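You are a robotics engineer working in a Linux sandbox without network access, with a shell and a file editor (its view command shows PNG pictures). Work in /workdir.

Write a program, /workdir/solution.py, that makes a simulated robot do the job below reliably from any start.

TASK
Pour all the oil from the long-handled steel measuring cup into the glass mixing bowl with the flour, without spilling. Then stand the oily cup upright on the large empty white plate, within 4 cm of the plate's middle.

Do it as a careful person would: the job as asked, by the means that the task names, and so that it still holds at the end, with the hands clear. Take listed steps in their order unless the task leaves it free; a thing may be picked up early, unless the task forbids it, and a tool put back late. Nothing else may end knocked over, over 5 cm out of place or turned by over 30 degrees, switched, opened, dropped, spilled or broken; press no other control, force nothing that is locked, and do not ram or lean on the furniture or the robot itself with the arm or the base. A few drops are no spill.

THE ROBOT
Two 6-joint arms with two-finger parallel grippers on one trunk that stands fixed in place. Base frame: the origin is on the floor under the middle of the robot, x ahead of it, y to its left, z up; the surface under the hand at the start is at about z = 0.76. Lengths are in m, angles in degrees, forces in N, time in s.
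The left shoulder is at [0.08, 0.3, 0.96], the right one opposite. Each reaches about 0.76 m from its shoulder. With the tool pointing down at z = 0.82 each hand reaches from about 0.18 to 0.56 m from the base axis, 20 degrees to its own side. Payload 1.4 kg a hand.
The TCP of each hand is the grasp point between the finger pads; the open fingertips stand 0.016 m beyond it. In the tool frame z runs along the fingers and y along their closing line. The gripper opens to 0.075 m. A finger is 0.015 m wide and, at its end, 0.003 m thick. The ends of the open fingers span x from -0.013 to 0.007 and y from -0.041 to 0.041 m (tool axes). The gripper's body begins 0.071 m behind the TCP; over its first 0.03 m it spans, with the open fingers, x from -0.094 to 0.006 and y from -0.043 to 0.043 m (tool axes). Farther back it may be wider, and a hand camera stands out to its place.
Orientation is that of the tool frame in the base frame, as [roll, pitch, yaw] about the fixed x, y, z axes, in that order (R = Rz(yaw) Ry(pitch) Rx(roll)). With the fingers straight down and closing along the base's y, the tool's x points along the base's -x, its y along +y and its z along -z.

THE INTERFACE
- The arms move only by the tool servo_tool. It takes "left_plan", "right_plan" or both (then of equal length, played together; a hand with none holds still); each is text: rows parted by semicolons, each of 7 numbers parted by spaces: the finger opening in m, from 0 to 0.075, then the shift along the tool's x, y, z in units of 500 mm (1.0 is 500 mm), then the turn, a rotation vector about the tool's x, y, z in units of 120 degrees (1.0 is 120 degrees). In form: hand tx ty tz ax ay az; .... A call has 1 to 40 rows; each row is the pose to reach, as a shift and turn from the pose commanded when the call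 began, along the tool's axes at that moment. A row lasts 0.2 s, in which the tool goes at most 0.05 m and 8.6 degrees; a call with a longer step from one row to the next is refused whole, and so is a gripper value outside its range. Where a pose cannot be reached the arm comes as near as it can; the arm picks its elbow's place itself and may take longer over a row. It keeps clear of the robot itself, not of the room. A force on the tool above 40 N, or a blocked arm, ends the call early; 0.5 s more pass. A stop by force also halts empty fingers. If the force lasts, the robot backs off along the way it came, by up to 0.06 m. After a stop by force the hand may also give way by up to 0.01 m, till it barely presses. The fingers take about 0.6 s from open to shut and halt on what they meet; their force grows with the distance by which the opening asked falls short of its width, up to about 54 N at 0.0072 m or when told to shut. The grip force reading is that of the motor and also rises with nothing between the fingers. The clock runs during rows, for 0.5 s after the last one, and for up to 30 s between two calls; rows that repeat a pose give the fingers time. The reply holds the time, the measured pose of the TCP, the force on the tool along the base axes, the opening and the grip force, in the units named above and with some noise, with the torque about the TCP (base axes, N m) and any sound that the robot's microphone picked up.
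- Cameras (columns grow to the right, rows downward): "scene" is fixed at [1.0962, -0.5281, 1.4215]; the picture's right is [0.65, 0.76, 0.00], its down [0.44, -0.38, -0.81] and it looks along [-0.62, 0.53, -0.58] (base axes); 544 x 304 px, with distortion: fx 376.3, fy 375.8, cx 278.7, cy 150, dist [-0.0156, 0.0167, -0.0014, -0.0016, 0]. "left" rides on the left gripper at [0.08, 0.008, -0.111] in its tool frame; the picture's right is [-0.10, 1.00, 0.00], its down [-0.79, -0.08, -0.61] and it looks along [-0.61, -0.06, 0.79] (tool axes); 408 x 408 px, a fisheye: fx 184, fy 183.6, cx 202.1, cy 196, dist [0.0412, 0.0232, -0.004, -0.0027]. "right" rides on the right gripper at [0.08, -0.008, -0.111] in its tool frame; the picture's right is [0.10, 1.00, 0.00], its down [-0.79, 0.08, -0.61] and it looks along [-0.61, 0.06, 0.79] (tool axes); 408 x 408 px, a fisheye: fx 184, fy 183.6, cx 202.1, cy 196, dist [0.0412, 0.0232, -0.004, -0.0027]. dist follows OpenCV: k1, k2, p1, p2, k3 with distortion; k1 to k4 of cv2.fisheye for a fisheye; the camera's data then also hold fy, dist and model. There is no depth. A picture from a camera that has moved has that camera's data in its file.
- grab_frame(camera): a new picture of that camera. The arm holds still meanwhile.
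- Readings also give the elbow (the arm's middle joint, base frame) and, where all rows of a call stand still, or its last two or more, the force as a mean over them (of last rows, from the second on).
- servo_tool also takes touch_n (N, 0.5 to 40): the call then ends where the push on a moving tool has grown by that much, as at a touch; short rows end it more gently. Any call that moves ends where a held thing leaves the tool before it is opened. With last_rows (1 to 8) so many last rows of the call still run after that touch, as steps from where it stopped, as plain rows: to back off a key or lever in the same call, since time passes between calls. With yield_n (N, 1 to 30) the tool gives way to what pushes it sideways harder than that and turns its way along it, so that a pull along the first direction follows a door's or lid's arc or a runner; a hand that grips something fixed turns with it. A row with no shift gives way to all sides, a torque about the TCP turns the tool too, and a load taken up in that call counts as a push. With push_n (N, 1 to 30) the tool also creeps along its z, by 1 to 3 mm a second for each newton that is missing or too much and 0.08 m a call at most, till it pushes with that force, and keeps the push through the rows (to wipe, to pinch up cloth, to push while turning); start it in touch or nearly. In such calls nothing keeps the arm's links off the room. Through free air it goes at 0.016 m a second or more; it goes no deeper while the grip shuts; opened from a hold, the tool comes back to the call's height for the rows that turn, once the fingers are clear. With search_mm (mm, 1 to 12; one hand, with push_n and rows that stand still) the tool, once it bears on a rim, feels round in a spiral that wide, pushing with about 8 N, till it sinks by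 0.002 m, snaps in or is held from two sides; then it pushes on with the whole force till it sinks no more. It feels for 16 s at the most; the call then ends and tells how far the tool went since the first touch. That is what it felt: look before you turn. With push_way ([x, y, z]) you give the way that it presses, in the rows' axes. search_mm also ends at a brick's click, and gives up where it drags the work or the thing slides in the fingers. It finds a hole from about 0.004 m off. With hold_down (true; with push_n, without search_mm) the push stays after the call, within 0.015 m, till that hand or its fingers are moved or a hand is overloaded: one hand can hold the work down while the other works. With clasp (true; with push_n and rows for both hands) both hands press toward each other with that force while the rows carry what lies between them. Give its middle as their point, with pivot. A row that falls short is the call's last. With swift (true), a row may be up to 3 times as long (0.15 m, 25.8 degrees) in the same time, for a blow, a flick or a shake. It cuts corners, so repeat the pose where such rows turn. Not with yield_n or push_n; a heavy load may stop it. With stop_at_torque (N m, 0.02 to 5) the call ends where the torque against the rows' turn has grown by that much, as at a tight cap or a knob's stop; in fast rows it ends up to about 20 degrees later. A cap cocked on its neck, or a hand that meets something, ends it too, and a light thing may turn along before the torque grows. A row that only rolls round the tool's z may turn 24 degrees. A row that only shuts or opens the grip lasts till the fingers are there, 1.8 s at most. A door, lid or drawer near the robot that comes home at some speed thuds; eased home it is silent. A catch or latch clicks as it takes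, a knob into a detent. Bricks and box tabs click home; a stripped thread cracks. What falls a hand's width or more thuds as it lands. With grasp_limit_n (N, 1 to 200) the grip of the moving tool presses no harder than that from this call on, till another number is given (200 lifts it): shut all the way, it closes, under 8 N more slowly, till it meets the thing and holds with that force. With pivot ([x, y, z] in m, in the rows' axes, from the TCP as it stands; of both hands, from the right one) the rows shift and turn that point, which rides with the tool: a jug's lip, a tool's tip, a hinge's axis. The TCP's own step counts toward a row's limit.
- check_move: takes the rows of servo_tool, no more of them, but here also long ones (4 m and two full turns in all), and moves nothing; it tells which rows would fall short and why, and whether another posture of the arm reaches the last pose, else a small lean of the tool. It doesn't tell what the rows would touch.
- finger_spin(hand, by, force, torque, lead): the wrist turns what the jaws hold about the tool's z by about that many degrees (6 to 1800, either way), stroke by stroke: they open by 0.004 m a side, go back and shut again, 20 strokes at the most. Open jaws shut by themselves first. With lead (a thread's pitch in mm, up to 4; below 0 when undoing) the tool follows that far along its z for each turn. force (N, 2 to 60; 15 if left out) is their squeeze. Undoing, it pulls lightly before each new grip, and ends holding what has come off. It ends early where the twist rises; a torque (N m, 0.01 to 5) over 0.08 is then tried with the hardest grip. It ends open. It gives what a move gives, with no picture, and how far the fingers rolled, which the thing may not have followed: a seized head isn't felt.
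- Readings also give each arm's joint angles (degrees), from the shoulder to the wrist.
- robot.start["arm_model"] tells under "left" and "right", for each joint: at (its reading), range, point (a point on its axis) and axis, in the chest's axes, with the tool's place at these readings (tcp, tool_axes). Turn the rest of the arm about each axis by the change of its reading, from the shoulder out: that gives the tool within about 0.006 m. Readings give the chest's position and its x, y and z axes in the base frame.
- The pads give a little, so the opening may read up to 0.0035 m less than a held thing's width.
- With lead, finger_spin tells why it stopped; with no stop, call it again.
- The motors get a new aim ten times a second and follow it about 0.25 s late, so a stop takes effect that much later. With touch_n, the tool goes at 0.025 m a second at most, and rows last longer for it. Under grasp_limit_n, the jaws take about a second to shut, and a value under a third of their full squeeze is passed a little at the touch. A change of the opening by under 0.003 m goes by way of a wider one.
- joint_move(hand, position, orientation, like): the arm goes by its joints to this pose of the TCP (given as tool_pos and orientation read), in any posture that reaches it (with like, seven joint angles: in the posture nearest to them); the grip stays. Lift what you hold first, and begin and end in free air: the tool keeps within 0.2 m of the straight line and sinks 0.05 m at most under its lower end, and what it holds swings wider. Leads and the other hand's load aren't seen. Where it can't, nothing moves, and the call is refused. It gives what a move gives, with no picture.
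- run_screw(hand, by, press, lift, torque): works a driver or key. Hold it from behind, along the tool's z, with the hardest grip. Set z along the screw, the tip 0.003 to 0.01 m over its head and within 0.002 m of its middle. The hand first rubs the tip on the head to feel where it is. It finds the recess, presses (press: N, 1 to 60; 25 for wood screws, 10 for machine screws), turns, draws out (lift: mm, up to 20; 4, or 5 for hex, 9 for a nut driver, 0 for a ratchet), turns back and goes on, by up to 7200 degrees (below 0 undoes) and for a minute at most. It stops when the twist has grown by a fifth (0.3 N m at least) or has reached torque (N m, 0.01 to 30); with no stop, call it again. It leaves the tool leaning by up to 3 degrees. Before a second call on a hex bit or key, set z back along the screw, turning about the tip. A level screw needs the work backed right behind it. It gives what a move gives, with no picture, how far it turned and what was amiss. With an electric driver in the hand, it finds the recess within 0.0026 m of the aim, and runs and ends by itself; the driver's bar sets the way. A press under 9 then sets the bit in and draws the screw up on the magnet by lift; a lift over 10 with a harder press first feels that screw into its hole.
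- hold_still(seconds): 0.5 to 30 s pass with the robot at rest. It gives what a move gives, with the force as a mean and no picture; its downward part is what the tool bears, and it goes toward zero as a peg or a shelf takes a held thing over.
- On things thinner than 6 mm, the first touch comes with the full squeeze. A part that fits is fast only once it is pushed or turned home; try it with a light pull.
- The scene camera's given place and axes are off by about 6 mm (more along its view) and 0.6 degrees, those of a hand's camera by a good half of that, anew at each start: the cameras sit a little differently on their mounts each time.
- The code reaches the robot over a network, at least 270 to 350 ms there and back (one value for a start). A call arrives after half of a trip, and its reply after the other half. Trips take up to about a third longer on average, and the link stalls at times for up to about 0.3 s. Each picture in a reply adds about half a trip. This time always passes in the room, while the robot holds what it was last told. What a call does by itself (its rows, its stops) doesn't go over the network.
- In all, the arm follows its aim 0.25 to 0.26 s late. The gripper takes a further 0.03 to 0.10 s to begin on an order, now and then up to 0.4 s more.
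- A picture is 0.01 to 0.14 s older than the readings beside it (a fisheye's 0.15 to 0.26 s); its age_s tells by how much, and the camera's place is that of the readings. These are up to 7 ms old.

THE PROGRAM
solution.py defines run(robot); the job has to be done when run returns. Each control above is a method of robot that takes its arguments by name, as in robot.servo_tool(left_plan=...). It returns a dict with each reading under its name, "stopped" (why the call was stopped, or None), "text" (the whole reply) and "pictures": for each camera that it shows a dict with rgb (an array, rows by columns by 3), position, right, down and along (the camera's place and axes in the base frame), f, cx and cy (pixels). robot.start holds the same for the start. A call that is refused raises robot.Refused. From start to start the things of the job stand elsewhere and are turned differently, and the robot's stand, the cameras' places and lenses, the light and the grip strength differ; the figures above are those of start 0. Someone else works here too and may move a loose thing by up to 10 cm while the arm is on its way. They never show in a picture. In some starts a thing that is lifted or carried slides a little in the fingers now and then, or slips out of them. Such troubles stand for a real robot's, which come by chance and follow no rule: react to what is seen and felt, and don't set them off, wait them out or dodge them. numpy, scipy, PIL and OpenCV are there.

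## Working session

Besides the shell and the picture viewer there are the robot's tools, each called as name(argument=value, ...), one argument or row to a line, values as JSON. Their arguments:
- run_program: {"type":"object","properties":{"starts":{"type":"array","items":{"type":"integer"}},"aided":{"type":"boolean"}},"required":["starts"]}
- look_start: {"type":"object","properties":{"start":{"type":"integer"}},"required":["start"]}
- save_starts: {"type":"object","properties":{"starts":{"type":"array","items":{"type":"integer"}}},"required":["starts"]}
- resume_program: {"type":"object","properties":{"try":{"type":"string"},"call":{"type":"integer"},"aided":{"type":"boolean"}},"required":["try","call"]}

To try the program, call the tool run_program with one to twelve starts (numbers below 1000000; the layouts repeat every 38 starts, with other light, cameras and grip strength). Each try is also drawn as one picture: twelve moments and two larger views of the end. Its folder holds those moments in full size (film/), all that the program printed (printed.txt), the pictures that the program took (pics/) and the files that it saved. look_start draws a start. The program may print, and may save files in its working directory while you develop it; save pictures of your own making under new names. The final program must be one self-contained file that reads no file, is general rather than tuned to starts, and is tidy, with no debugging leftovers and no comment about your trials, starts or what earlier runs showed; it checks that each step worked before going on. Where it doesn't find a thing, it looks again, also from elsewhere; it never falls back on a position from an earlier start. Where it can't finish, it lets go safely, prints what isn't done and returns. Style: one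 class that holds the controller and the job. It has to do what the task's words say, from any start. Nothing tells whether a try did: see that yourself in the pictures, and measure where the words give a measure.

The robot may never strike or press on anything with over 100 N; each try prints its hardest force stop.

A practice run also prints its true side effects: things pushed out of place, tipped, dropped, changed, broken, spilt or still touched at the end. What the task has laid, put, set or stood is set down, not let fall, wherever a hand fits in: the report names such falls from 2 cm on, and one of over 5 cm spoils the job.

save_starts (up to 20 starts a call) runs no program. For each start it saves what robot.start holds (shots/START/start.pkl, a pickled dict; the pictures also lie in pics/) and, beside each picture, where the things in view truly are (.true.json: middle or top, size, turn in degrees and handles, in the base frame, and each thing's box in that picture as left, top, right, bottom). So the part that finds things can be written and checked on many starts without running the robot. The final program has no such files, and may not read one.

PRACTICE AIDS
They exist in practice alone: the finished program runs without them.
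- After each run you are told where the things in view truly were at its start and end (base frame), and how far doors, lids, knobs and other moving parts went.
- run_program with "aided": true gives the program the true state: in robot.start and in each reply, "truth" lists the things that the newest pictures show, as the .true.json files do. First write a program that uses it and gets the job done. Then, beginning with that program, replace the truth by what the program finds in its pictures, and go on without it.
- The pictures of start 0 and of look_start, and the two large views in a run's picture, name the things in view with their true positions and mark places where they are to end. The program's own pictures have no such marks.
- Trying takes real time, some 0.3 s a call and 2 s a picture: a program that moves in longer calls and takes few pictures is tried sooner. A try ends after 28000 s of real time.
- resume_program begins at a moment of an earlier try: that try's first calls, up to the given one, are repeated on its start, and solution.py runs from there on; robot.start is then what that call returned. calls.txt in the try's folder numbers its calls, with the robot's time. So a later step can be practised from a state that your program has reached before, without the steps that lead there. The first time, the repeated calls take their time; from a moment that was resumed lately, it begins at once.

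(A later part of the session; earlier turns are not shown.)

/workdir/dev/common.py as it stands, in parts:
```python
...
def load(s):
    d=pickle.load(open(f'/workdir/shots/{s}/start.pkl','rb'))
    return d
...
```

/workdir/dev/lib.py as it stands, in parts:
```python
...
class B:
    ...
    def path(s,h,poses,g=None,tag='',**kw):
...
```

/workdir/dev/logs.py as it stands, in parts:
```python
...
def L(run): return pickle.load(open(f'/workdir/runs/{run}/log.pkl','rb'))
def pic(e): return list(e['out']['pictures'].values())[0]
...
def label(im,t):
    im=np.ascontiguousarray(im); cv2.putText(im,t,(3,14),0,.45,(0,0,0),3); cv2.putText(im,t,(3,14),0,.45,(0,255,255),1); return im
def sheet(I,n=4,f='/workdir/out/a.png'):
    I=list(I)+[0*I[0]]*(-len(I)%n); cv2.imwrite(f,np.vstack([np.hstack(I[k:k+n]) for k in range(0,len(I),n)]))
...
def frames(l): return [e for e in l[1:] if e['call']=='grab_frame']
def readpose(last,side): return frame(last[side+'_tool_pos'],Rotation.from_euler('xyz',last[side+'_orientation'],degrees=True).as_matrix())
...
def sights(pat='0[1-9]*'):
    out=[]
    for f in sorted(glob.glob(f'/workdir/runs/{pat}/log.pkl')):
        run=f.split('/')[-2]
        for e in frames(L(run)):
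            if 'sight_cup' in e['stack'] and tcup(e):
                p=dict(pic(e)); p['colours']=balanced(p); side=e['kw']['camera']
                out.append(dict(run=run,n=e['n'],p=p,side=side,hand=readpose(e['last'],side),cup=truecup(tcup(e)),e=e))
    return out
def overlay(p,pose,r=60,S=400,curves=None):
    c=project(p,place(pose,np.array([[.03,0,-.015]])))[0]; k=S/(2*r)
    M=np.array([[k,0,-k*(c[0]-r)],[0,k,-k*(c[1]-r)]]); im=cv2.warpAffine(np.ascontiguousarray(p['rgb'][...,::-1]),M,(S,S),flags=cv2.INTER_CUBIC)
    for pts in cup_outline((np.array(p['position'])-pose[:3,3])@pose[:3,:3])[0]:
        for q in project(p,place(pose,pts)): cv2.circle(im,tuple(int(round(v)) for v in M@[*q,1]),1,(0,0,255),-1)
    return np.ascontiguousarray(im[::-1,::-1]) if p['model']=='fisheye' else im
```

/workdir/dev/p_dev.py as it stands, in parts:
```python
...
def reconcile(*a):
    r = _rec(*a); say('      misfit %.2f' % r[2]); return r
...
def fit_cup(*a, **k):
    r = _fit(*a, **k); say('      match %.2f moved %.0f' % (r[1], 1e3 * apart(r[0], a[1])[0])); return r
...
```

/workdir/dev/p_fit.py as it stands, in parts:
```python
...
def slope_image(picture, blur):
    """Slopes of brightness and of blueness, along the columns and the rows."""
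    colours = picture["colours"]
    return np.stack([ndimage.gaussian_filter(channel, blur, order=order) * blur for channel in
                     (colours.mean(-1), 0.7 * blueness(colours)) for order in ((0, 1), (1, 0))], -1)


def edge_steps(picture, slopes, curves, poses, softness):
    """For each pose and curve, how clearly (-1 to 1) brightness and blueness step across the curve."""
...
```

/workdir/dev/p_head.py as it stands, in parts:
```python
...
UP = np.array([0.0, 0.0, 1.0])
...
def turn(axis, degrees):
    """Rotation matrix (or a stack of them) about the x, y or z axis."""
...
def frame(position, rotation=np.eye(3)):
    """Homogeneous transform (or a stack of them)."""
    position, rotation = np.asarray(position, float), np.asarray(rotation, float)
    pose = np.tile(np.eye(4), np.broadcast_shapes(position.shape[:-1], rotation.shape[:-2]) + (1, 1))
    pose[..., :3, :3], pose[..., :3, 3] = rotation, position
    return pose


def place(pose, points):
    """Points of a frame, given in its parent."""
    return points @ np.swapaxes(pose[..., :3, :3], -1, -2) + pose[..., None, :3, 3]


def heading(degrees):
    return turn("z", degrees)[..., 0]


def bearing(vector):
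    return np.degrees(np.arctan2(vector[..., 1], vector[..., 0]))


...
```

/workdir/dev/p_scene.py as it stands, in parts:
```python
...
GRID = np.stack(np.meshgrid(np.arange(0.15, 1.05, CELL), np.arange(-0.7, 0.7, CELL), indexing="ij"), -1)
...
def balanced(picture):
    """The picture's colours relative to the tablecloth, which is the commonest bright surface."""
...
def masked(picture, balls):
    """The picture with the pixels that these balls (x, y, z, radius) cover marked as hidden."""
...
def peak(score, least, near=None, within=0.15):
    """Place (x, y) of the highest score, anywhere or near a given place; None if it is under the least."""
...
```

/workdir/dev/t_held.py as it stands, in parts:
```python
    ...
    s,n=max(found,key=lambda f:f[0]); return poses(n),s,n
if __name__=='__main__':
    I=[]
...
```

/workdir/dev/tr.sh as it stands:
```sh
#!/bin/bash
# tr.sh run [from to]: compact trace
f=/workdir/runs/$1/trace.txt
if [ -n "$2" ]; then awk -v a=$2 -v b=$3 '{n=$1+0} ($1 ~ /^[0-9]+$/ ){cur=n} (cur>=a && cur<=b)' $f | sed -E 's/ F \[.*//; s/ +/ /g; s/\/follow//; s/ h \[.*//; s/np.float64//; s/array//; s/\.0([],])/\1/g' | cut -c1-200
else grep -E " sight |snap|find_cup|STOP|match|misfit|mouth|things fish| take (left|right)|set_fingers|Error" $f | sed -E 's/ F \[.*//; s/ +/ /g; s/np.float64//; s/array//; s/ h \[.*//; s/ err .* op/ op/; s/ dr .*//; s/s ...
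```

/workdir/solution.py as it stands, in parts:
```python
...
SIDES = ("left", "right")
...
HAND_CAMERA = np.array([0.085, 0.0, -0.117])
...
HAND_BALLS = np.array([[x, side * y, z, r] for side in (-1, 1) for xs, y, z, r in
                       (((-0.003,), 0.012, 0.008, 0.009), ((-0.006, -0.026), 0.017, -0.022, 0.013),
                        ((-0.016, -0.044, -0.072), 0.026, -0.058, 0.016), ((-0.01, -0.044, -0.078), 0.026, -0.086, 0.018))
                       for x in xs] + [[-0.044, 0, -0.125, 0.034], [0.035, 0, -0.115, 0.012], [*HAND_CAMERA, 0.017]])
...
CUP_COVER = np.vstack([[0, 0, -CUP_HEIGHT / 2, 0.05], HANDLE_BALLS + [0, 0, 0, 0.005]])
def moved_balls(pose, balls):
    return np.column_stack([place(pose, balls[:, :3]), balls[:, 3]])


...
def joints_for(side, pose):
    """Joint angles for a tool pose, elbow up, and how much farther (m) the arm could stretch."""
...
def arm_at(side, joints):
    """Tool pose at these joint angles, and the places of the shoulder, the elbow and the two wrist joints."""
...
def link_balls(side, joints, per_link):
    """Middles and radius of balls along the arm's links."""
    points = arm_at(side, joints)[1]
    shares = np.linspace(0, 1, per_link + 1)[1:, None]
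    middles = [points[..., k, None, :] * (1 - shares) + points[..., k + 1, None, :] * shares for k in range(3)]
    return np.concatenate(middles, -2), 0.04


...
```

View /workdir/out/a.png

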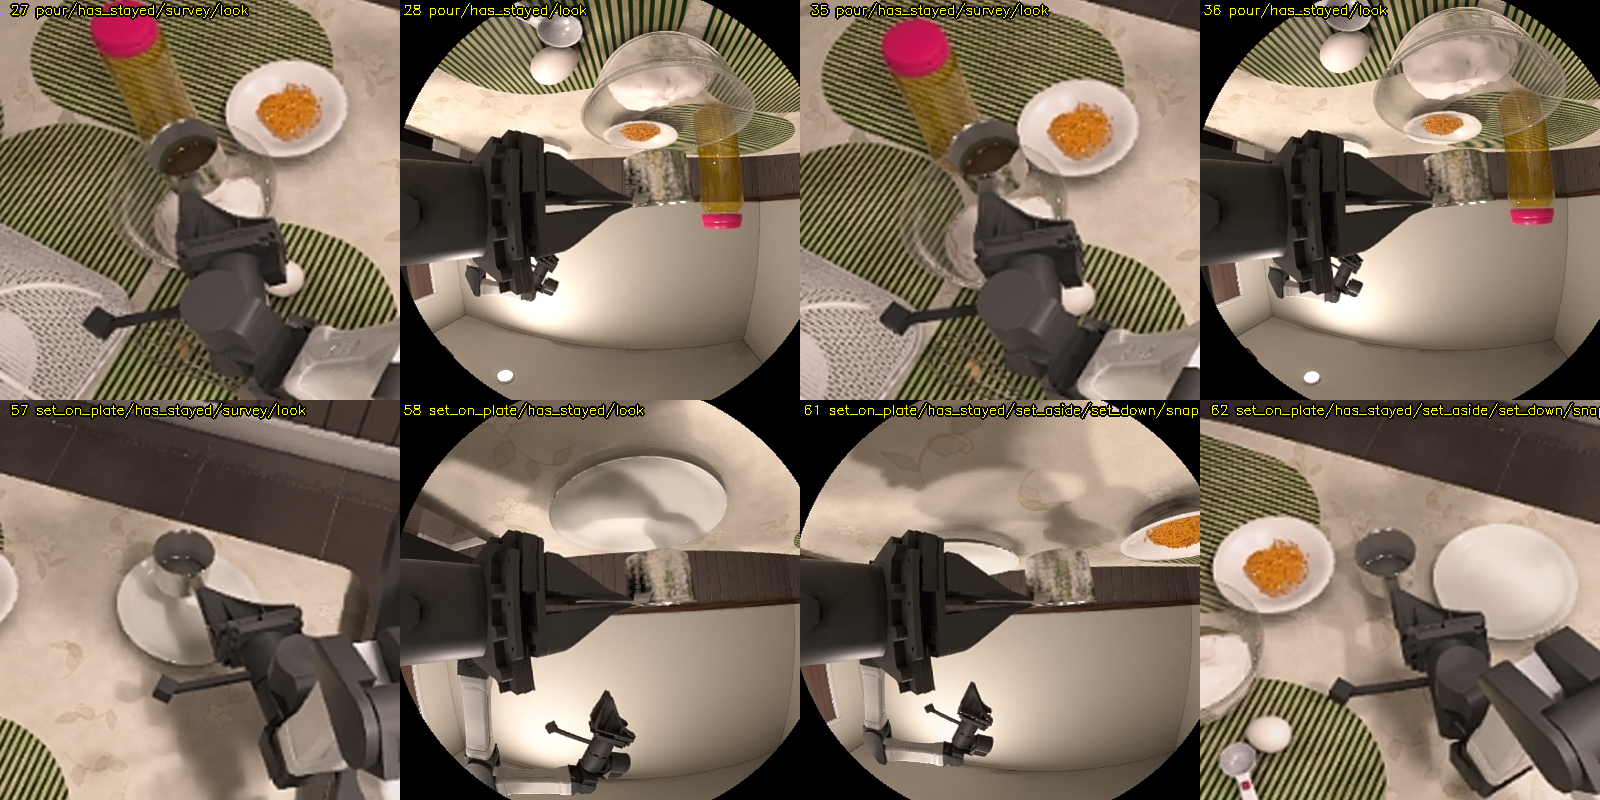

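```bash
cd /workdir; dev/tr.sh 017_start1 40 79 | grep -v "match\|survey\|snap" | sed 's/set_on_plate\/has_stayed\///' | cut -c1-150 | head -32; python3 - <<'E'
import sys; sys.path.insert(0,'dev')
from logs import *
l=L('017_start1')
for e in l[1:]:
    t=e['out'].get('text','')
    ex=[x for x in t.split('\n') if not x.startswith(('time_s','left_','right_','chest','left joints','right joints'))]
    if ex and e['call']=='servo_tool': print(e['n'],ex)
I=[]
for k,e in enumerate(l):
    if k and e['call']=='grab_frame' and 'sight_cup' in e['stack'] and e['n'] in (84,86,88,179,181,183,197,201):
        p=dict(pic(e)); side=e['kw']['camera']; st=e['state']
        j=joints_for(side,readpose(e['last'],side))[0]; fix=arm_at(side,j+st['offsets'][side])[0]@np.linalg.inv(readpose(e['last'],side))
        p['position']=place(fix,np.array([p['position']]))[0]
        for a in ('right','down','along'): p[a]=fix[:3,:3]@p[a]
        p['colours']=balanced(p)
        first=e['n'] in (84,179,197)
        seen,m=fit_cup(p,st['cup'],*((0.015,3.0) if first else (0.006,1.5)))
        print(e['n'],m,(seen-st['cup'])[:3,3]*1e3,Rotation.from_matrix(seen[:3,:3]@st['cup'][:3,:3].T).as_rotvec(degrees=True),st['offsets'][side])
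        I.append(label(np.rot90(overlay(p,seen,r=55),1),str(e['n'])))
sheet(I,4)
E
```

```text
 40 t77 pour l 9 pos [671.9 119.2 925.7] err [ 0.1 1.3 -8.4] [-0. 1. 0.5] op 1.8/56 low 918.0 dr [-0.9 -0.6 -2.2]
 41 t80 pour l 9 pos [671.1 116.4 932.1] err [-0.5 -1.3 -2.1] [ 0.2 -0.2 -0.4] op 1.8/54 low 922.2 dr [-1.1 -0.5 -2.2]
 42 t84 pour l 16 pos [671.5 116.8 937.6] err [ 0.2 -0.8 3.2] [ 0.2 -0.8 0. ] op 1.7/55 low 930.5 dr [-0.9 -0.5 -2. ]
 43 t88 pour l 16 pos [671.8 117.9 943.7] err [0.6 0.4 9.1] [-0.2 -1.3 0.1] op 1.7/55 low 946.1 dr [-0.5 -0.7 -1.4]
 44 t92 pour l 16 pos [672. 116.9 940.4] err [ 0.9 -0.5 5.4] [-0.2 -1. -0.3] op 1.7/55 low 956.9 dr [-0.4 -0.3 -0.9]
 45 t96 pour l 16 pos [671.8 117.6 938. ] err [0.7 0.1 2.7] [ 0. -0.3 -0. ] op 1.6/55 low 972.4 dr [-0.3 -0.1 -1. ]
 47 t105 pour l 15 pos [672.1 118.1 931.3] err [ 0.9 0.6 -3.4] [ 0.1 -0.1 0.1] op 1.6/55 low 934.1 dr [-0.7 -0. -0.8]
 48 t108 pour l 15 pos [670.5 118.4 932.2] err [-1. 0.8 -2. ] [0. 0.4 0.2] op 1.6/55 low 922.1 dr [-0.6 -0.4 -0.8]
 49 t112 pour l 15 pos [672.4 118.5 940.7] err [0.4 0.5 6.7] [-0.3 -0.6 -0.1] op 1.6/55 low 942.1 dr [-0.3 -0.2 -0.7]
 50 t114 pour/go l 3 pos [671.2 118.2 946.8] err [ 0.1 -0. -7.2] [ 0.1 0.9 -0.1] op 1.6/55 low 946.4 dr [-0.7 -0.1 -1.1]
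 54 t122 set_on_plate/travel l 26 pos [ 368.9 -154.7 880.8] err [6.1 2.3 3.8] [-0.1 0.2 -0.2] op 1.6/55 low 881.7 dr [-0.7 -0.1 -1.1]
 58 t122 set_on_plate/has_stayed things fish {}
 59 t129 set_aside/set_down/travel l 11 pos [502.6 -74.2 868. ] err [-2. 0.7 12. ] [-1. -1.7 0.6] op 1.6/55 low 870.3 dr [ 0. -0.8 0.1]
 60 t131 set_aside/set_down/travel/settle l 3 pos [503.9 -74.2 857.8] err [-0.8 0.6 1.8] [-0.5 -0.1 0.1] op 1.6/54 low 859.1 dr [ 0. -1. 0.6]
 63 t136 set_aside/set_down/lower/go l 19 pos [512.8 -89.1 860.6] err [-2.5 1.8 -4.2] [-0.1 0.4 0. ] op 1.6/55 low 832.5 dr [-0.1 -1.5 1.2]
 64 t138 set_aside/set_down/lower/go/settle l 3 pos [514.3 -90.8 864.8] err [-1. 0.2 -0. ] [0.1 0.1 0.1] op 1.6/56 low 836.7 dr [-0. -1.7 1.2]
 65 t139 set_aside/set_down/lower l 3 pos [518.2 -92.5 864.4] err [ 1.7 -0.5 4.9] [-0.4 -0.5 0. ] op 1.6/56 low 837.6 dr [ 0.2 -1.5 1.3]
 66 t140 set_aside/set_down/lower l 3 pos [516.2 -92.9 861. ] err [-0.3 -0.9 0.6] [ 0.2 -0.3 -0.2] op 1.6/55 low 833.1 dr [ 0.2 -1.5 1.1]
 67 t142 set_aside/set_down/lower l 3 pos [517.1 -91. 856.5] err [0.5 1. 0.5] [-0.1 0.2 0.2] op 1.6/55 low 828.6 dr [ 0.4 -1.5 1.1]
 68 t143 set_aside/set_down/lower l 3 pos [514.6 -92.8 848.1] err [-2. -0.8 -3.3] [ 0.3 0.3 -0.3] op 1.6/55 low 819.6 dr [ 0.2 -1.6 0.9]
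 69 t145 set_aside/set_down/lower l 3 pos [518.3 -90.7 844.2] err [1.7 1.3 1.8] [-0.1 0. 0.3] op 1.6/55 low 816.5 dr [ 0.4 -1.5 0.8]
 70 t146 set_aside/set_down/lower l 3 pos [516.3 -94.1 842.8] err [-0.2 -2.1 3.5] [-0.3 -0.6 -0.2] op 1.6/55 low 816.0 dr [ 0.4 -1.5 1.1]
 71 t148 set_aside/set_down/lower l 3 pos [518. -92. 842.5] err [ 1.5 -0. 3.7] [-0.4 -0.6 0.1] op 1.6/55 low 815.9 dr [ 0.5 -1.4 1.5]
 74 t152 set_aside/set_down/release/let_go/set_fingers l 12 pos [508.4 -78.8 817.9] err [-2.1 -0.3 5.1] [-1. -1.2 0.3] op 33.0/0 dr [ 0. -0.6 1.7]
 75 t153 set_aside/set_down/release/let_go/settle l 3 pos [508.5 -77.3 810.4] err [-2. 1.2 -2.4] [ 0.1 0.3 -0.1] op 33.0/0 dr [-0. -0.9 1.9]
 76 t155 set_aside/set_down/release/let_go/settle l 3 pos [511. -77.2 811.7] err [ 0.5 1.3 -1.1] [0.3 0. 0.2] op 33.0/0 dr [-0.1 -0.9 1.8]
 77 t158 set_aside/set_down/release/let_go/withdraw/go l 13 pos [473.5 -16. 830. ] err [-0.8 -1.2 -1.4] [-0.4 0.1 0.2] op 33.0/0 dr [-0.4 -0.9 2.4]
 78 t161 set_aside/set_down/release/let_go/withdraw/go l 10 pos [454.8 -3.2 923.5] err [-2.6 0.5 3.5] [-0.5 -0.7 -0.3] op 33.0/0 dr [-0.1 -1.5 3.3]
 79 t169 search/park/travel l 36 pos [ 312.2 420.3 1075.8] err [-17.8 0.3 -4.2] [-2.1 0.8 -0. ] op 33.0/0 dr [ 1.3 -3. 2.1]
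54 ["left hand out of reach, approached as far as the arm can: row 24 (row 24: the arm would meet the robot's body; short by 0.004 m and 0.0 degrees)"]
257 ["right hand out of reach, approached as far as the arm can: row 28 (row 28: the arm would meet the robot's body; short by 0.009 m and 2.0 degrees)"]
258 ["right hand out of reach, approached as far as the arm can: row 2 (row 2: the arm would meet the robot's body; short by 0.005 m and 0.0 degrees)"]
259 ["right hand out of reach, approached as far as the arm can: row 2 (row 2: the arm would meet the robot's body; short by 0.005 m and 0.0 degrees)"]
260 ["right hand out of reach, approached as far as the arm can: row 2 (row 2: the arm would meet the robot's body; short by 0.005 m and 0.0 degrees)"]
261 ["right hand out of reach, approached as far as the arm can: row 2 (row 2: the arm would meet the robot's body; short by 0.005 m and 0.0 degrees)"]
583 ['left hand out of reach, approached as far as the arm can: row 1 (row 1: joint 4 at its end (1 is at the shoulder); short by 0.005 m and 1.0 degrees)']
584 ['left hand out of reach, approached as far as the arm can: row 2 (row 2: joint 4 at its end (1 is at the shoulder); short by 0.005 m and 1.0 degrees)']
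84 0.6398796650730233 [1.7 8.4 6.6] [1.  2.  1.7] [ 0.2  1.3 -0.5 -1.   0.1 -0.7]
86 0.6327407033086487 [-0.9 -0.3 -2.3] [ 0.7  1.1 -0.8] [-0.1  2.2 -0.4 -1.9 -0.4  0.3]
88 0.5886007107127283 [-6.9 -1.9 -2.2] [ 1.   1.  -0.1] [-0.1  2.2 -0.3 -2.2 -0.4  0.4]
179 0.7015914445426916 [2.9 1.8 5.5] [1.6 0.5 1. ] [ 0.2  2.9  0.1 -4.1 -1.1 -0.4]
181 0.6818418820763961 [-3.6 -1.7 -4.1] [ 1.5  0.3 -0.2] [ 0.1  3.6  0.3 -4.8 -1.5 -0.5]
183 0.6079461490528434 [-3.4  0.1 -5.8] [0.5 1.1 0.1] [ 0.2  3.5  0.3 -5.1 -1.6 -0.9]
197 0.637103414966966 [4.2 0.2 2.3] [1.1 0.3 0.8] [ 0.2  3.2  0.5 -5.1 -1.6 -0.8]
201 0.5923220355511966 [-4.2 -0.4 -6.9] [-0.4  0.3 -0.5] [ 0.2  3.3  0.6 -5.6 -1.9 -0.9]
```

View /workdir/out/a.png

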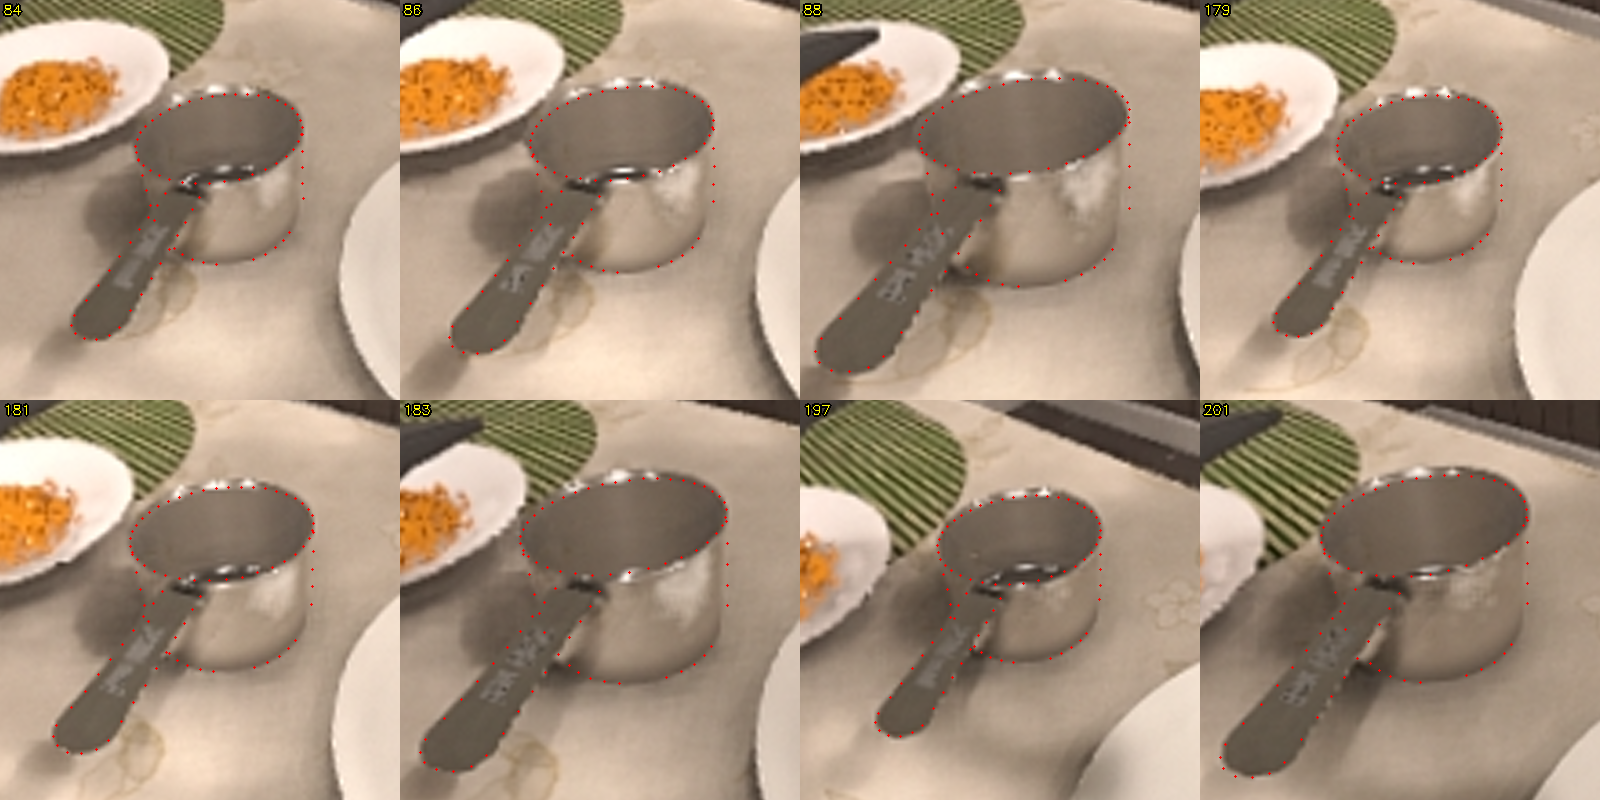

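```bash
cd /workdir; cat > dev/t_res.py <<'E'
# per take: refit the three views from zero offsets; print residuals
from logs import *
import sys
def takes(pat):
    for f in sorted(glob.glob(f'/workdir/runs/{pat}/log.pkl')):
        run=f.split('/')[-2]; cur=[]
        for e in frames(L(run)):
            if 'sight_cup' in e['stack']:
                cur.append(e)
                if len(cur)==3: yield run,cur; cur=[]
def fixed(e,off):
    p=dict(pic(e)); side=e['kw']['camera']; R=readpose(e['last'],side)
    j=joints_for(side,R)[0]; T=arm_at(side,j+off)[0]; fix=T@np.linalg.inv(R)
    p['position']=place(fix,np.array([p['position']]))[0]
    for a in ('right','down','along'): p[a]=fix[:3,:3]@p[a]
    p['colours']=balanced(p); return p,j,T
if __name__=='__main__':
  for run,es in takes(sys.argv[1]):
    if run=='017_start1' and es[0]['n']>200: continue
    side=es[0]['kw']['camera']; first=cup=es[0]['state']['cup']; off=np.zeros(6); views=[]
    for e in es:
        p,j,T=fixed(e,off); seen,m=fit_cup(p,cup,*((0.006,1.5) if views else (0.015,3.0)))
        views.append((j,np.linalg.inv(T)@seen)); off,cup,mis=reconcile(side,views,np.zeros(6),first)
    out=f"{run} {es[0]['n']:3d} off {off}"
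    for j,ih in views:
        W=arm_at(side,j+off)[0]; d=(W@ih); az=turn('z',bearing(cup[:3,3]-place(W,HAND_CAMERA[None])[0]))
        out+=f" | {(d-cup)[:3,3]@az*1e3} {Rotation.from_matrix(d[:3,:3]@cup[:3,:3].T).as_rotvec(degrees=True)@az}"
    print(out.replace('  ',' '))
E
cd dev; python3 t_res.py '01[67]*'
```

```text
016_start17 11 off [ 0.2 0.6 0.3 -1.6 -1.4 -1.9] | [-2.  1.  2.7] [ 0.8 1.5 -0.1] | [ 1.4 -0.9 -0.3] [0.8 0.8 0.1] | [ 1.1 -1. -0.8] [0.9 0.8 0.6]
016_start20 11 off [ 0.4 0.2 -0.2 -0.8 -0.7 -2.3] | [-2.4 1.1 1.6] [ 1.1 1. -0. ] | [ 1.9 -1.1 -1.1] [0.4 0.3 0.1] | [ 0.6 -0.8 -0.1] [0.3 0.2 0.3]
017_start0 11 off [ 0.7 0.4 0.5 -0.2 1.6 -0.3] | [ 1.1 -0.1 0.8] [-0.3 0.3 0. ] | [-0. -0.3 0.3] [ 0.1 0.5 -0.3] | [-0.5 -0. -0.4] [ 0.1 0.4 -0.6]
017_start0 48 off [0.1 0.7 0.6 0.5 1. 1.4] | [-1.3 -1.3 2.9] [ 0.2 1. -0.2] | [-0.3 2. -0.4] [-0.1 -0. -0.1] | [ 1.5 -0.5 -2.2] [-0.8 -1.2 -0.2]
017_start0 89 off [ 0.5 0.7 0.6 0.2 0.7 -0.9] | [ 1.4 -0.8 -0.5] [ 0.2 0.6 -0.8] | [-0.6 -0.4 0.5] [ 0.3 -0.1 0.7] | [-0.4 0.6 0.4] [ 0.3 0.1 -0.2]
017_start1 11 off [ 0.2 1.3 -0.5 -1.  0.1 -0.7] | [ 2.4 -0.4 0.4] [-0.3 0.2 0.3] | [ 2.2 -0. -0.4] [-0.2 0.4 0.4] | [-5.8 0.6 2.7] [-0.7 2.7 -0.8]
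017_start1 84 off [-0.1 1.4 0.2 -1.8 -0.6 0.7] | [1.1 2.5 3.8] [0.7 1.7 0.6] | [1.1 1.4 0. ] [ 0.  1. -0.5] | [-2.8 -3.7 -0.6] [ 0.3 1.6 -0. ]
017_start1 94 off [-0.1 1.5 0.3 -2. -0.5 0.7] | [-0.3 2.1 4.9] [0.5 2.1 0.3] | [0.3 1.1 0.7] [0.1 1.4 0. ] | [-0.6 -3.1 -2.4] [ 0.6 0.7 -0.3]
017_start1 137 off [ 0.1 1.8 0.4 -2.4 -0.6 0.1] | [1. 2.3 4. ] [ 0.7 2.1 -0.1] | [ 0.6 -0.8 0.7] [ 0.9 1.6 -0.3] | [-1.9 -1.6 -0.8] [0.5 1.8 0.4]
017_start1 179 off [ 0.  1.7 0.5 -2.4 -0.9 -0.2] | [0.6 2.6 4.8] [0.9 1.9 0.2] | [ 0.2 -0.7 0.6] [ 1.  1.4 -0.2] | [-1.2 -2. -1.8] [0.2 1.9 0.1]
017_start1 197 off [-0.1 1.5 0.5 -2.1 -1.  0. ] | [0.5 2.2 4.3] [1. 1.9 0.4] | [0.4 0.6 0.8] [0.4 1.5 0. ] | [-1.1 -2.7 -2.2] [ 0.1 1. -0.3]
017_start11 11 off [ 0.1 0.2 -0.4 -0.8 1.  2.7] | [ 0.1 -0.5 -0.4] [-0.1 -0.9 1.3] | [-0. -0.  0.2] [-0.2 0.4 -0.4] | [-0.3 0.4 0.7] [-0.6 0.5 -1.1]
017_start37 11 off [ 0.3 0.1 -0.2 -0.1 0.3 3. ] | [ 0.9 1. -0.7] [ 0.2 0.2 -0.1] | [-0.9 -1.1 0.5] [-0.3 0.1 0.5] | [-0.9 -0.4 0.2] [-0.8 -0.3 0.4]
017_start37 49 off [ 0.1 0.  0.2 -0. -0.  2.6] | [ 1.1 -0.4 -1.1] [-0.  0.5 -0. ] | [ 1.9 -0.6 -1.1] [-0.3 0.2 0.4] | [-2.7 0.6 2.5] [-0.2 0.2 0.1]
```

```bash
cd /workdir; python3 - <<'E'
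import sys; sys.path.insert(0,'dev')
from logs import *
l=L('017_start1')
for e in l[1:]:
    if e['n'] in (54,257,258,261,583,584):
        side='left' if 'left_plan' in e['kw'] else 'right'; R=readpose(e['last'],side); j=joints_for(side,R)[0]
        print(e['n'],e['stack'],side,j,arm_at(side,j)[1]*1e3,R[:3,3]*1e3,place(R,HAND_CAMERA[None])*1e3,R[:3,2].round(2).tolist())
for f in sorted(glob.glob('runs/0*/log.pkl')):
    if '017_start1' in f: continue
    try: l=pickle.load(open(f,'rb'))
    except Exception: continue
    for e in l[1:]:
        o=e['out'] if isinstance(e,dict) and 'out' in e else {}
        t=o.get('text','')
        if 'out of reach' in t: print(f,e.get('n'),[x for x in t.split('\n') if 'out of reach' in x or 'commanded' in x])
E
grep -rh "commanded\|out of reach" runs/004*/printed.txt runs/004*/calls.txt 2>/dev/null | cut -c1-300 | head -5
```

```text
54 ['advance', 'set_on_plate', 'travel', 'follow', 'play'] left [-62.1  51.4  32.8 -84.    5.2  90.5] [[  69.3  282.3  960. ]
 [ 165.8   99.9 1124.6]
 [ 205.1   25.3  887. ]
 [ 239.7  -40.1  886.7]] [ 367.4 -155.4  886.5] [[374.7 -11.  887.7]] [0.55, -0.84, -0.0]
257 ['advance', 'set_on_plate', 'travel', 'follow', 'play'] right [ 53.7  43.   58.4 -87.7 -67.8 -87.7] [[  71.9 -283.9  960. ]
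 [ 178.5 -138.9 1153.1]
 [ 184.8 -130.4  901.1]
 [ 227.4  -72.4  883.7]] [ 377.3 -156.6  876.7] [[ 244.6 -208.2  902.3]] [0.96, -0.25, -0.09]
258 ['advance', 'set_on_plate', 'travel', 'settle', 'follow', 'play'] right [ 53.6  43.2  58.3 -87.6 -67.8 -87.6] [[  71.9 -283.9  960. ]
 [ 179.  -138.4 1152.5]
 [ 184.9 -130.4  900.5]
 [ 227.5  -72.6  882.7]] [ 377.3 -156.8  875.6] [[ 244.7 -208.3  901.7]] [0.96, -0.25, -0.09]
261 ['advance', 'set_on_plate', 'travel', 'settle', 'follow', 'play'] right [ 53.6  43.2  58.3 -87.6 -67.8 -87.6] [[  71.9 -283.9  960. ]
 [ 179.  -138.3 1152.4]
 [ 184.8 -130.4  900.4]
 [ 227.4  -72.6  882.6]] [ 377.2 -156.8  875.5] [[ 244.6 -208.3  901.6]] [0.96, -0.25, -0.09]
583 ['advance', 'set_on_plate', 'travel', 'settle', 'follow', 'play'] left [-48.1  55.2  30.7 -86.5  -8.5 -86.8] [[  73.4  285.1  960. ]
 [ 218.2  123.8 1110.6]
 [ 269.9   66.2  870.6]
 [ 319.3   11.2  871.4]] [ 374.4 -151.8  870.6] [[ 239.1 -101.   864.5]] [0.55, -0.83, 0.01]
584 ['advance', 'set_on_plate', 'travel', 'settle', 'follow', 'play'] left [-47.8  53.   31.  -86.5  -8.4 -87. ] [[  73.4  285.2  960. ]
 [ 215.1  129.  1118.9]
 [ 272.5   65.7  881.6]
 [ 322.1   10.9  884.9]] [ 378.  -151.7  889.5] [[ 242.6 -101.8  879.4]] [0.56, -0.83, 0.04]
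runs/009_start7/log.pkl 1 ['left hand out of reach, approached as far as the arm can: row 5 (row 5: joint 4 at its end (1 is at the shoulder); short by 0.007 m and 0.0 degrees)']
runs/009_start7/log.pkl 2 ['left hand out of reach, approached as far as the arm can: row 1 (row 1: joint 4 at its end (1 is at the shoulder); short by 0.003 m and 0.0 degrees)']
runs/009_start7/log.pkl 3 ['left hand out of reach, approached as far as the arm can: row 2 (row 2: joint 4 at its end (1 is at the shoulder); short by 0.011 m and 1.0 degrees)']
runs/009_start7/log.pkl 4 ['left hand out of reach, approached as far as the arm can: row 1 (row 1: joint 4 at its end (1 is at the shoulder); short by 0.003 m and 0.0 degrees)']
runs/009_start7/log.pkl 5 ['left hand out of reach, approached as far as the arm can: row 1 (row 1: joint 4 at its end (1 is at the shoulder); short by 0.003 m and 0.0 degrees)']
runs/009_start7/log.pkl 6 ['right hand out of reach, approached as far as the arm can: row 3 (row 3: joint 4 at its end (1 is at the shoulder); short by 0.013 m and 0.0 degrees)']
runs/009_start7/log.pkl 7 ['right hand out of reach, approached as far as the arm can: row 3 (row 3: joint 4 at its end (1 is at the shoulder); short by 0.008 m and 0.0 degrees)']
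runs/009_start7/log.pkl 8 ['right hand out of reach, approached as far as the arm can: row 3 (row 3: joint 4 at its end (1 is at the shoulder); short by 0.008 m and 0.0 degrees)']
runs/009_start7/log.pkl 9 ['right hand out of reach, approached as far as the arm can: row 3 (row 3: joint 4 at its end (1 is at the shoulder); short by 0.008 m and 0.0 degrees)']
runs/009_start7/log.pkl 10 ['right hand out of reach, approached as far as the arm can: row 2 (row 2: joint 4 at its end (1 is at the shoulder); short by 0.004 m and 0.0 degrees)']
runs/010_start10/log.pkl 3 ['right hand out of reach, approached as far as the arm can: row 4 (row 4: joint 4 at its end (1 is at the shoulder); short by 0.008 m and 0.0 degrees)']
runs/010_start11/log.pkl 57 ["left hand out of reach, approached as far as the arm can: row 7 (row 7: the arm can't take that pose from this posture; short by 0.007 m and 0.0 degrees)"]
runs/010_start11/log.pkl 60 ["left hand out of reach, approached as far as the arm can: row 3 (row 3: the arm can't take that pose from this posture; short by 0.007 m and 0.0 degrees)"]
runs/010_start33/log.pkl 3 ['right hand out of reach, approached as far as the arm can: row 4 (row 4: joint 4 at its end (1 is at the shoulder); short by 0.009 m and 0.0 degrees)']
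runs/010_start33/log.pkl 12 ["right hand out of reach, approached as far as the arm can: row 3 (row 3: the arm can't take that pose from this posture; short by 0.011 m and 1.0 degrees)"]
runs/010_start33/log.pkl 13 ["right hand out of reach, approached as far as the arm can: row 1 (row 1: the arm can't take that pose from this posture; short by 0.005 m and 0.0 degrees)"]
runs/010_start33/log.pkl 14 ["right hand out of reach, approached as far as the arm can: row 1 (row 1: the arm can't take that pose from this posture; short by 0.005 m and 1.0 degrees)"]
runs/010_start33/log.pkl 15 ["right hand out of reach, approached as far as the arm can: row 1 (row 1: the arm can't take that pose from this posture; short by 0.004 m and 1.0 degrees)"]
runs/010_start33/log.pkl 16 ["right hand out of reach, approached as far as the arm can: row 1 (row 1: the arm can't take that pose from this posture; short by 0.004 m and 1.0 degrees)"]
runs/010_start33/log.pkl 18 ["right hand out of reach, approached as far as the arm can: row 2 (row 2: the arm can't take that pose from this posture; short by 0.005 m and 0.0 degrees)"]
runs/010_start33/log.pkl 19 ["right hand out of reach, approached as far as the arm can: row 3 (row 3: the arm can't take that pose from this posture; short by 0.009 m and 1.0 degrees)"]
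runs/010_start33/log.pkl 20 ["right hand out of reach, approached as far as the arm can: row 2 (row 2: the arm can't take that pose from this posture; short by 0.009 m and 0.0 degrees)"]
runs/010_start33/log.pkl 21 ["right hand out of reach, approached as far as the arm can: row 2 (row 2: the arm can't take that pose from this posture; short by 0.004 m and 0.0 degrees)"]
runs/010_start33/log.pkl 22 ["right hand out of reach, approached as far as the arm can: row 2 (row 2: the arm can't take that pose from this posture; short by 0.011 m and 0.0 degrees)"]
runs/010_start33/log.pkl 23 ["right hand out of reach, approached as far as the arm can: row 3 (row 3: the arm can't take that pose from this posture; short by 0.005 m and 0.0 degrees)"]
runs/010_start33/log.pkl 24 ["right hand out of reach, approached as far as the arm can: row 3 (row 3: the arm can't take that pose from this posture; short by 0.01 m and 0.0 degrees)"]
runs/010_start33/log.pkl 25 ["right hand out of reach, approached as far as the arm can: row 2 (row 2: the arm can't take that pose from this posture; short by 0.009 m and 0.0 degrees)"]
runs/010_start33/log.pkl 26 ["right hand out of reach, approached as far as the arm can: row 2 (row 2: the arm can't take that pose from this posture; short by 0.009 m and 0.0 degrees)"]
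runs/010_start33/log.pkl 27 ["right hand out of reach, approached as far as the arm can: row 2 (row 2: the arm can't take that pose from this posture; short by 0.008 m and 0.0 degrees)"]
runs/010_start33/log.pkl 30 ["right hand out of reach, approached as far as the arm can: row 8 (row 8: the arm can't take that pose from this posture; short by 0.012 m and 0.0 degrees)"]
runs/010_start33/log.pkl 36 ["right hand out of reach, approached as far as the arm can: row 13 (row 13: the arm can't take that pose from this posture; short by 0.008 m and 0.0 degrees)"]
runs/010_start33/log.pkl 37 ["right hand out of reach, approached as far as the arm can: row 2 (row 2: the arm can't take that pose from this posture; short by 0.007 m and 1.0 degrees)"]
runs/010_start33/log.pkl 39 ["right hand out of reach, approached as far as the arm can: row 2 (row 2: the arm can't take that pose from this posture; short by 0.007 m and 1.0 degrees)"]
runs/010_start37/log.pkl 3 ['right hand out of reach, approached as far as the arm can: row 4 (row 4: joint 4 at its end (1 is at the shoulder); short by 0.007 m and 0.0 degrees)']
runs/010_start37/log.pkl 70 ['left hand out of reach, approached as far as the arm can: row 20 (row 20: the arm is stretched; short by 0.003 m and 0.0 degrees)']
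runs/010_start37/log.pkl 71 ['left hand out of reach, approached as far as the arm can: row 2 (row 2: the arm is stretched; short by 0.011 m and 1.0 degrees)']
runs/010_start37/log.pkl 76 ['left hand out of reach, approached as far as the arm can: row 1 (row 1: the arm is stretched; short by 0.005 m and 1.0 degrees)']
runs/010_start37/log.pkl 78 ['left hand out of reach, approached as far as the arm can: row 1 (row 1: the arm is stretched; short by 0.005 m and 0.0 degrees)']
runs/010_start37/log.pkl 96 ['left hand out of reach, approached as far as the arm can: row 2 (row 2: the arm is stretched; short by 0.012 m and 0.0 degrees)']
runs/010_start37/log.pkl 97 ['left hand out of reach, approached as far as the arm can: row 4 (row 4: the arm is stretched; short by 0.009 m and 0.0 degrees)']
runs/010_start37/log.pkl 98 ['left hand out of reach, approached as far as the arm can: row 2 (row 2: the arm is stretched; short by 0.008 m and 0.0 degrees)']
runs/010_start5/log.pkl 3 ['right hand out of reach, approached as far as the arm can: row 4 (row 4: joint 4 at its end (1 is at the shoulder); short by 0.005 m and 0.0 degrees)']
runs/010_start5/log.pkl 4 ['right hand out of reach, approached as far as the arm can: row 2 (row 2: joint 4 at its end (1 is at the shoulder); short by 0.013 m and 1.0 degrees)']
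runs/010_start5/log.pkl 17 ['left hand out of reach, approached as far as the arm can: row 6 (row 6: the arm is stretched; short by 0.008 m and 0.0 degrees)']
runs/010_start5/log.pkl 19 ['left hand out of reach, approached as far as the arm can: row 1 (row 1: the arm is stretched; short by 0.004 m and 0.0 degrees)']
runs/010_start5/log.pkl 20 ['left hand out of reach, approached as far as the arm can: row 2 (row 2: the arm is stretched; short by 0.008 m and 0.0 degrees)']
runs/010_start5/log.pkl 21 ['left hand out of reach, approached as far as the arm can: row 2 (row 2: the arm is stretched; short by 0.008 m and 1.0 degrees)']
runs/010_start5/log.pkl 22 ['left hand out of reach, approached as far as the arm can: row 7 (row 7: the arm is stretched; short by 0.005 m and 0.0 degrees)']
runs/010_start5/log.pkl 23 ['left hand out of reach, approached as far as the arm can: row 4 (row 4: the arm is stretched; short by 0.011 m and 1.0 degrees)']
runs/010_start5/log.pkl 24 ['left hand out of reach, approached as far as the arm can: row 3 (row 3: the arm is stretched; short by 0.01 m and 1.0 degrees)']
runs/010_start5/log.pkl 26 ['left hand out of reach, approached as far as the arm can: row 1 (row 1: the arm is stretched; short by 0.004 m and 1.0 degrees)']
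runs/011_start75/log.pkl 3 ['right hand out of reach, approached as far as the arm can: row 4 (row 4: joint 4 at its end (1 is at the shoulder); short by 0.006 m and 0.0 degrees)']
```

```bash
cd /workdir/dev; cat > t_wall.py <<'E'
from t_res import *
import logs
V=[]
for run,es in takes('01[34567]*'):
    if run=='017_start1' and es[0]['n']>140: continue
    side=es[0]['kw']['camera']
    for e in es[1:]:
        p,j,T=fixed(e,e['state']['offsets'][side]); seen,m=fit_cup(p,e['state']['cup'],0.006,1.5)
        if m>.55: V.append((p,seen,slope_image(p,.8)))
print(len(V))
def prof(make,vals,name):
    out=[]
    for v in vals:
        t=[]
        for p,seen,sl in V:
            eye=(np.array(p['position'])-seen[:3,3])@seen[:3,:3]
            t.append(np.linalg.norm(edge_steps(p,sl,np.array(make(eye,v)),seen,0.025),axis=-1).mean())
        out.append(np.mean(t))
    print(name,' '.join(f'{v*1e3:.0f}:{o:.2f}' for v,o in zip(vals,out)))
sh=np.linspace(0,1,5)
def wall(z0,z1):
    def f(eye,r):
        tw,half=bearing(eye),np.degrees(np.arccos(r/np.hypot(*eye[:2])))
        return [r*heading(tw+s*half)-(z0+sh[:,None]*(z1-z0))*UP for s in (-1,1)]
    return f
R=np.arange(.029,.0405,.001)
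for z in ((.005,.015),(.015,.025),(.025,.035),(.035,.045)): prof(wall(*z),R,f'wall {z}')
for r in (.029,.031,.033): prof(lambda eye,z:[r*heading(bearing(eye)+s*(10+55*sh))-z*UP for s in (-1,1)],np.arange(.044,.056,.001),f'foot r{r}')
prof(lambda eye,r:[r*heading(bearing(eye)+45*(k+sh-.5)) for k in (2,6)],np.arange(.034,.043,.001),'rim sides')
E
python3 t_wall.py
```

```text
93
wall (0.005, 0.015) 29:0.12 30:0.12 31:0.13 32:0.16 33:0.21 34:0.29 35:0.40 36:0.49 37:0.53 38:0.50 39:0.41 40:0.28
wall (0.015, 0.025) 29:0.22 30:0.24 31:0.24 32:0.24 33:0.25 34:0.30 35:0.37 36:0.45 37:0.46 38:0.39 39:0.26 40:0.16
wall (0.025, 0.035) 29:0.18 30:0.19 31:0.20 32:0.20 33:0.24 34:0.31 35:0.37 36:0.42 37:0.39 38:0.29 39:0.20 40:0.14
wall (0.035, 0.045) 29:0.19 30:0.19 31:0.19 32:0.19 33:0.25 34:0.33 35:0.38 36:0.38 37:0.32 38:0.24 39:0.19 40:0.16
foot r0.029 44:0.18 45:0.20 46:0.23 47:0.25 48:0.26 49:0.26 50:0.26 51:0.29 52:0.31 53:0.31 54:0.28 55:0.24 56:0.22
foot r0.031 44:0.24 45:0.26 46:0.28 47:0.29 48:0.30 49:0.32 50:0.34 51:0.33 52:0.29 53:0.25 54:0.24 55:0.25 56:0.27
foot r0.033 44:0.29 45:0.30 46:0.31 47:0.33 48:0.33 49:0.31 50:0.27 51:0.26 52:0.26 53:0.28 54:0.30 55:0.32 56:0.32
rim sides 34:0.19 35:0.29 36:0.46 37:0.64 38:0.73 39:0.72 40:0.62 41:0.47 42:0.33
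```

```bash
cd /workdir/dev; cat > t_stay.py <<'E'
from t_res import *
import sys
def seenpic(e):
    st=e['state']; cam=e['kw']['camera']; p=dict(pic(e))
    J={s:joints_for(s,readpose(e['last'],s))[0] for s in SIDES}; T={s:arm_at(s,J[s]+st['offsets'][s])[0] for s in SIDES}
    fix=T[cam]@np.linalg.inv(readpose(e['last'],cam)) if cam in SIDES else frame(st['scene_shift'])
    p['position']=place(fix,np.array([p['position']]))[0]
    for a in ('right','down','along'): p[a]=fix[:3,:3]@p[a]
    p.update(colours=balanced(p),hidden=np.zeros(p['rgb'].shape[:2],np.uint8))
    for s in SIDES:
        m,r=link_balls(s,J[s],8); p=masked(p,np.insert(m,3,r+.01,axis=1)); p=masked(p,moved_balls(T[s],HAND_BALLS))
    if st['grip'] is not None: p=masked(p,moved_balls(T[st['side']]@np.linalg.inv(st['grip']),CUP_COVER))
    return p
if __name__=='__main__':
  for f in sorted(glob.glob(f'/workdir/runs/{sys.argv[1]}/log.pkl')):
    run=f.split('/')[-2]; l=L(run); T={}; 
    for e in frames(l):
        for t in e['out'].get('truth',[]): T[t['name']]=t
        s=e['stack']
        if 'set_aside' in s or e['state']['grip'] is None: continue
        if s[-3:]==['has_stayed','survey','look'] or (s[-1]=='snap' and e['kw']['camera']!='scene' and s[-2] in('pour','set_on_plate') and l[e['n']+2]['stack'][-3:-2]==['has_stayed']):
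            name,sc=('bowl',flour_score) if 'pour' in s else ('plate',plate_score)
            S_=sc(seenpic(e)); b=e['state']['things'][name]; xy=peak(S_,0.01,b); d=np.linalg.norm(GRID-b,axis=-1)
            print(run,e['n'],e['kw']['camera'],name,'near %.2f else %.2f'%(S_[d<.03].max(),S_[(d>.04)&(d<.15)].max()),None if xy is None else (xy-b)*1e3)
E
python3 t_stay.py '01[67]*'
```

```text
016_start17 26 left bowl near 0.85 else 0.69 [ 18.9 -15.3]
016_start17 28 scene bowl near 1.00 else 0.35 [4.2 2.6]
016_start17 47 left plate near 0.72 else 0.23 [2.1 2.4]
016_start17 49 scene plate near 0.81 else 0.23 [ 0.  -0.1]
016_start20 27 left bowl near 0.89 else 0.62 [ 15.9 -11.5]
016_start20 29 scene bowl near 0.99 else 0.39 [2.8 0. ]
016_start20 48 left plate near 0.63 else 0.29 [2.8 7.8]
016_start20 50 scene plate near 0.72 else 0.24 [-0.  -0.3]
017_start0 108 left bowl near 0.93 else 0.67 [ 22.5 -10.7]
017_start0 110 scene bowl near 0.82 else 0.43 [ 4.8 -0.8]
017_start0 130 left plate near 0.29 else 0.29 [3.8 4.5]
017_start0 132 scene plate near 0.64 else 0.30 [ 1.2 -2.2]
017_start1 25 left bowl near 0.70 else 0.53 [ -1.7 -26.1]
017_start1 27 scene bowl near 0.43 else 0.38 [ -7.9 -27.8]
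017_start1 33 left bowl near 0.83 else 0.31 [-5.3  2.7]
017_start1 35 scene bowl near 0.21 else 0.36 [  47.5 -123. ]
017_start1 55 left plate near 0.31 else 0.34 [  9.5 -35.9]
017_start1 57 scene plate near 0.30 else 0.29 [ 1.6 -0.1]
017_start1 108 left plate near 0.38 else 0.31 [-2.1  0.3]
017_start1 110 scene plate near 0.30 else 0.22 [ 1.4 -1.2]
017_start1 151 left plate near 0.35 else 0.29 [-3.   3.3]
017_start1 153 scene plate near 0.29 else 0.23 [ 1.  -1.3]
017_start1 262 right plate near 0.39 else 0.26 [-4.1  9.1]
017_start1 264 scene plate near 0.39 else 0.25 [ 2.9 -1.2]
017_start1 350 left plate near 0.29 else 0.26 [-2.   3.8]
017_start1 352 scene plate near 0.35 else 0.30 [ 0.5 -0.3]
017_start1 399 left plate near 0.28 else 0.33 [ 23.2 -36.2]
017_start1 401 scene plate near 0.32 else 0.30 [-0.6  0.8]
017_start1 449 left plate near 0.38 else 0.31 [ 19.4 -23.1]
017_start1 451 scene plate near 0.34 else 0.30 [ 0.6 -0.3]
017_start1 492 left plate near 0.43 else 0.27 [ 2.9 -4.6]
017_start1 494 scene plate near 0.36 else 0.32 [ 0.2 -0.9]
017_start1 537 left plate near 0.39 else 0.30 [ 18.7 -22.8]
017_start1 539 scene plate near 0.36 else 0.31 [-0.2  0.3]
017_start1 586 left plate near 0.58 else 0.27 [5.4 0.7]
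017_start1 588 scene plate near 0.34 else 0.32 [0.  0.4]
017_start11 26 left bowl near 0.56 else 0.36 [23.4  4.7]
017_start11 28 scene bowl near 0.79 else 0.33 [13.   5.8]
017_start11 49 left plate near 0.30 else 0.24 [-6.2 -1.2]
017_start11 51 scene plate near 0.57 else 0.26 [ 0.3 -0.1]
017_start37 65 left bowl near 0.80 else 0.67 [ 15.  -20.6]
017_start37 67 scene bowl near 1.00 else 0.35 [3.6 1.4]
017_start37 86 left plate near 0.67 else 0.30 [1.8 8.6]
017_start37 88 scene plate near 0.70 else 0.33 [-0.1  0.1]
```

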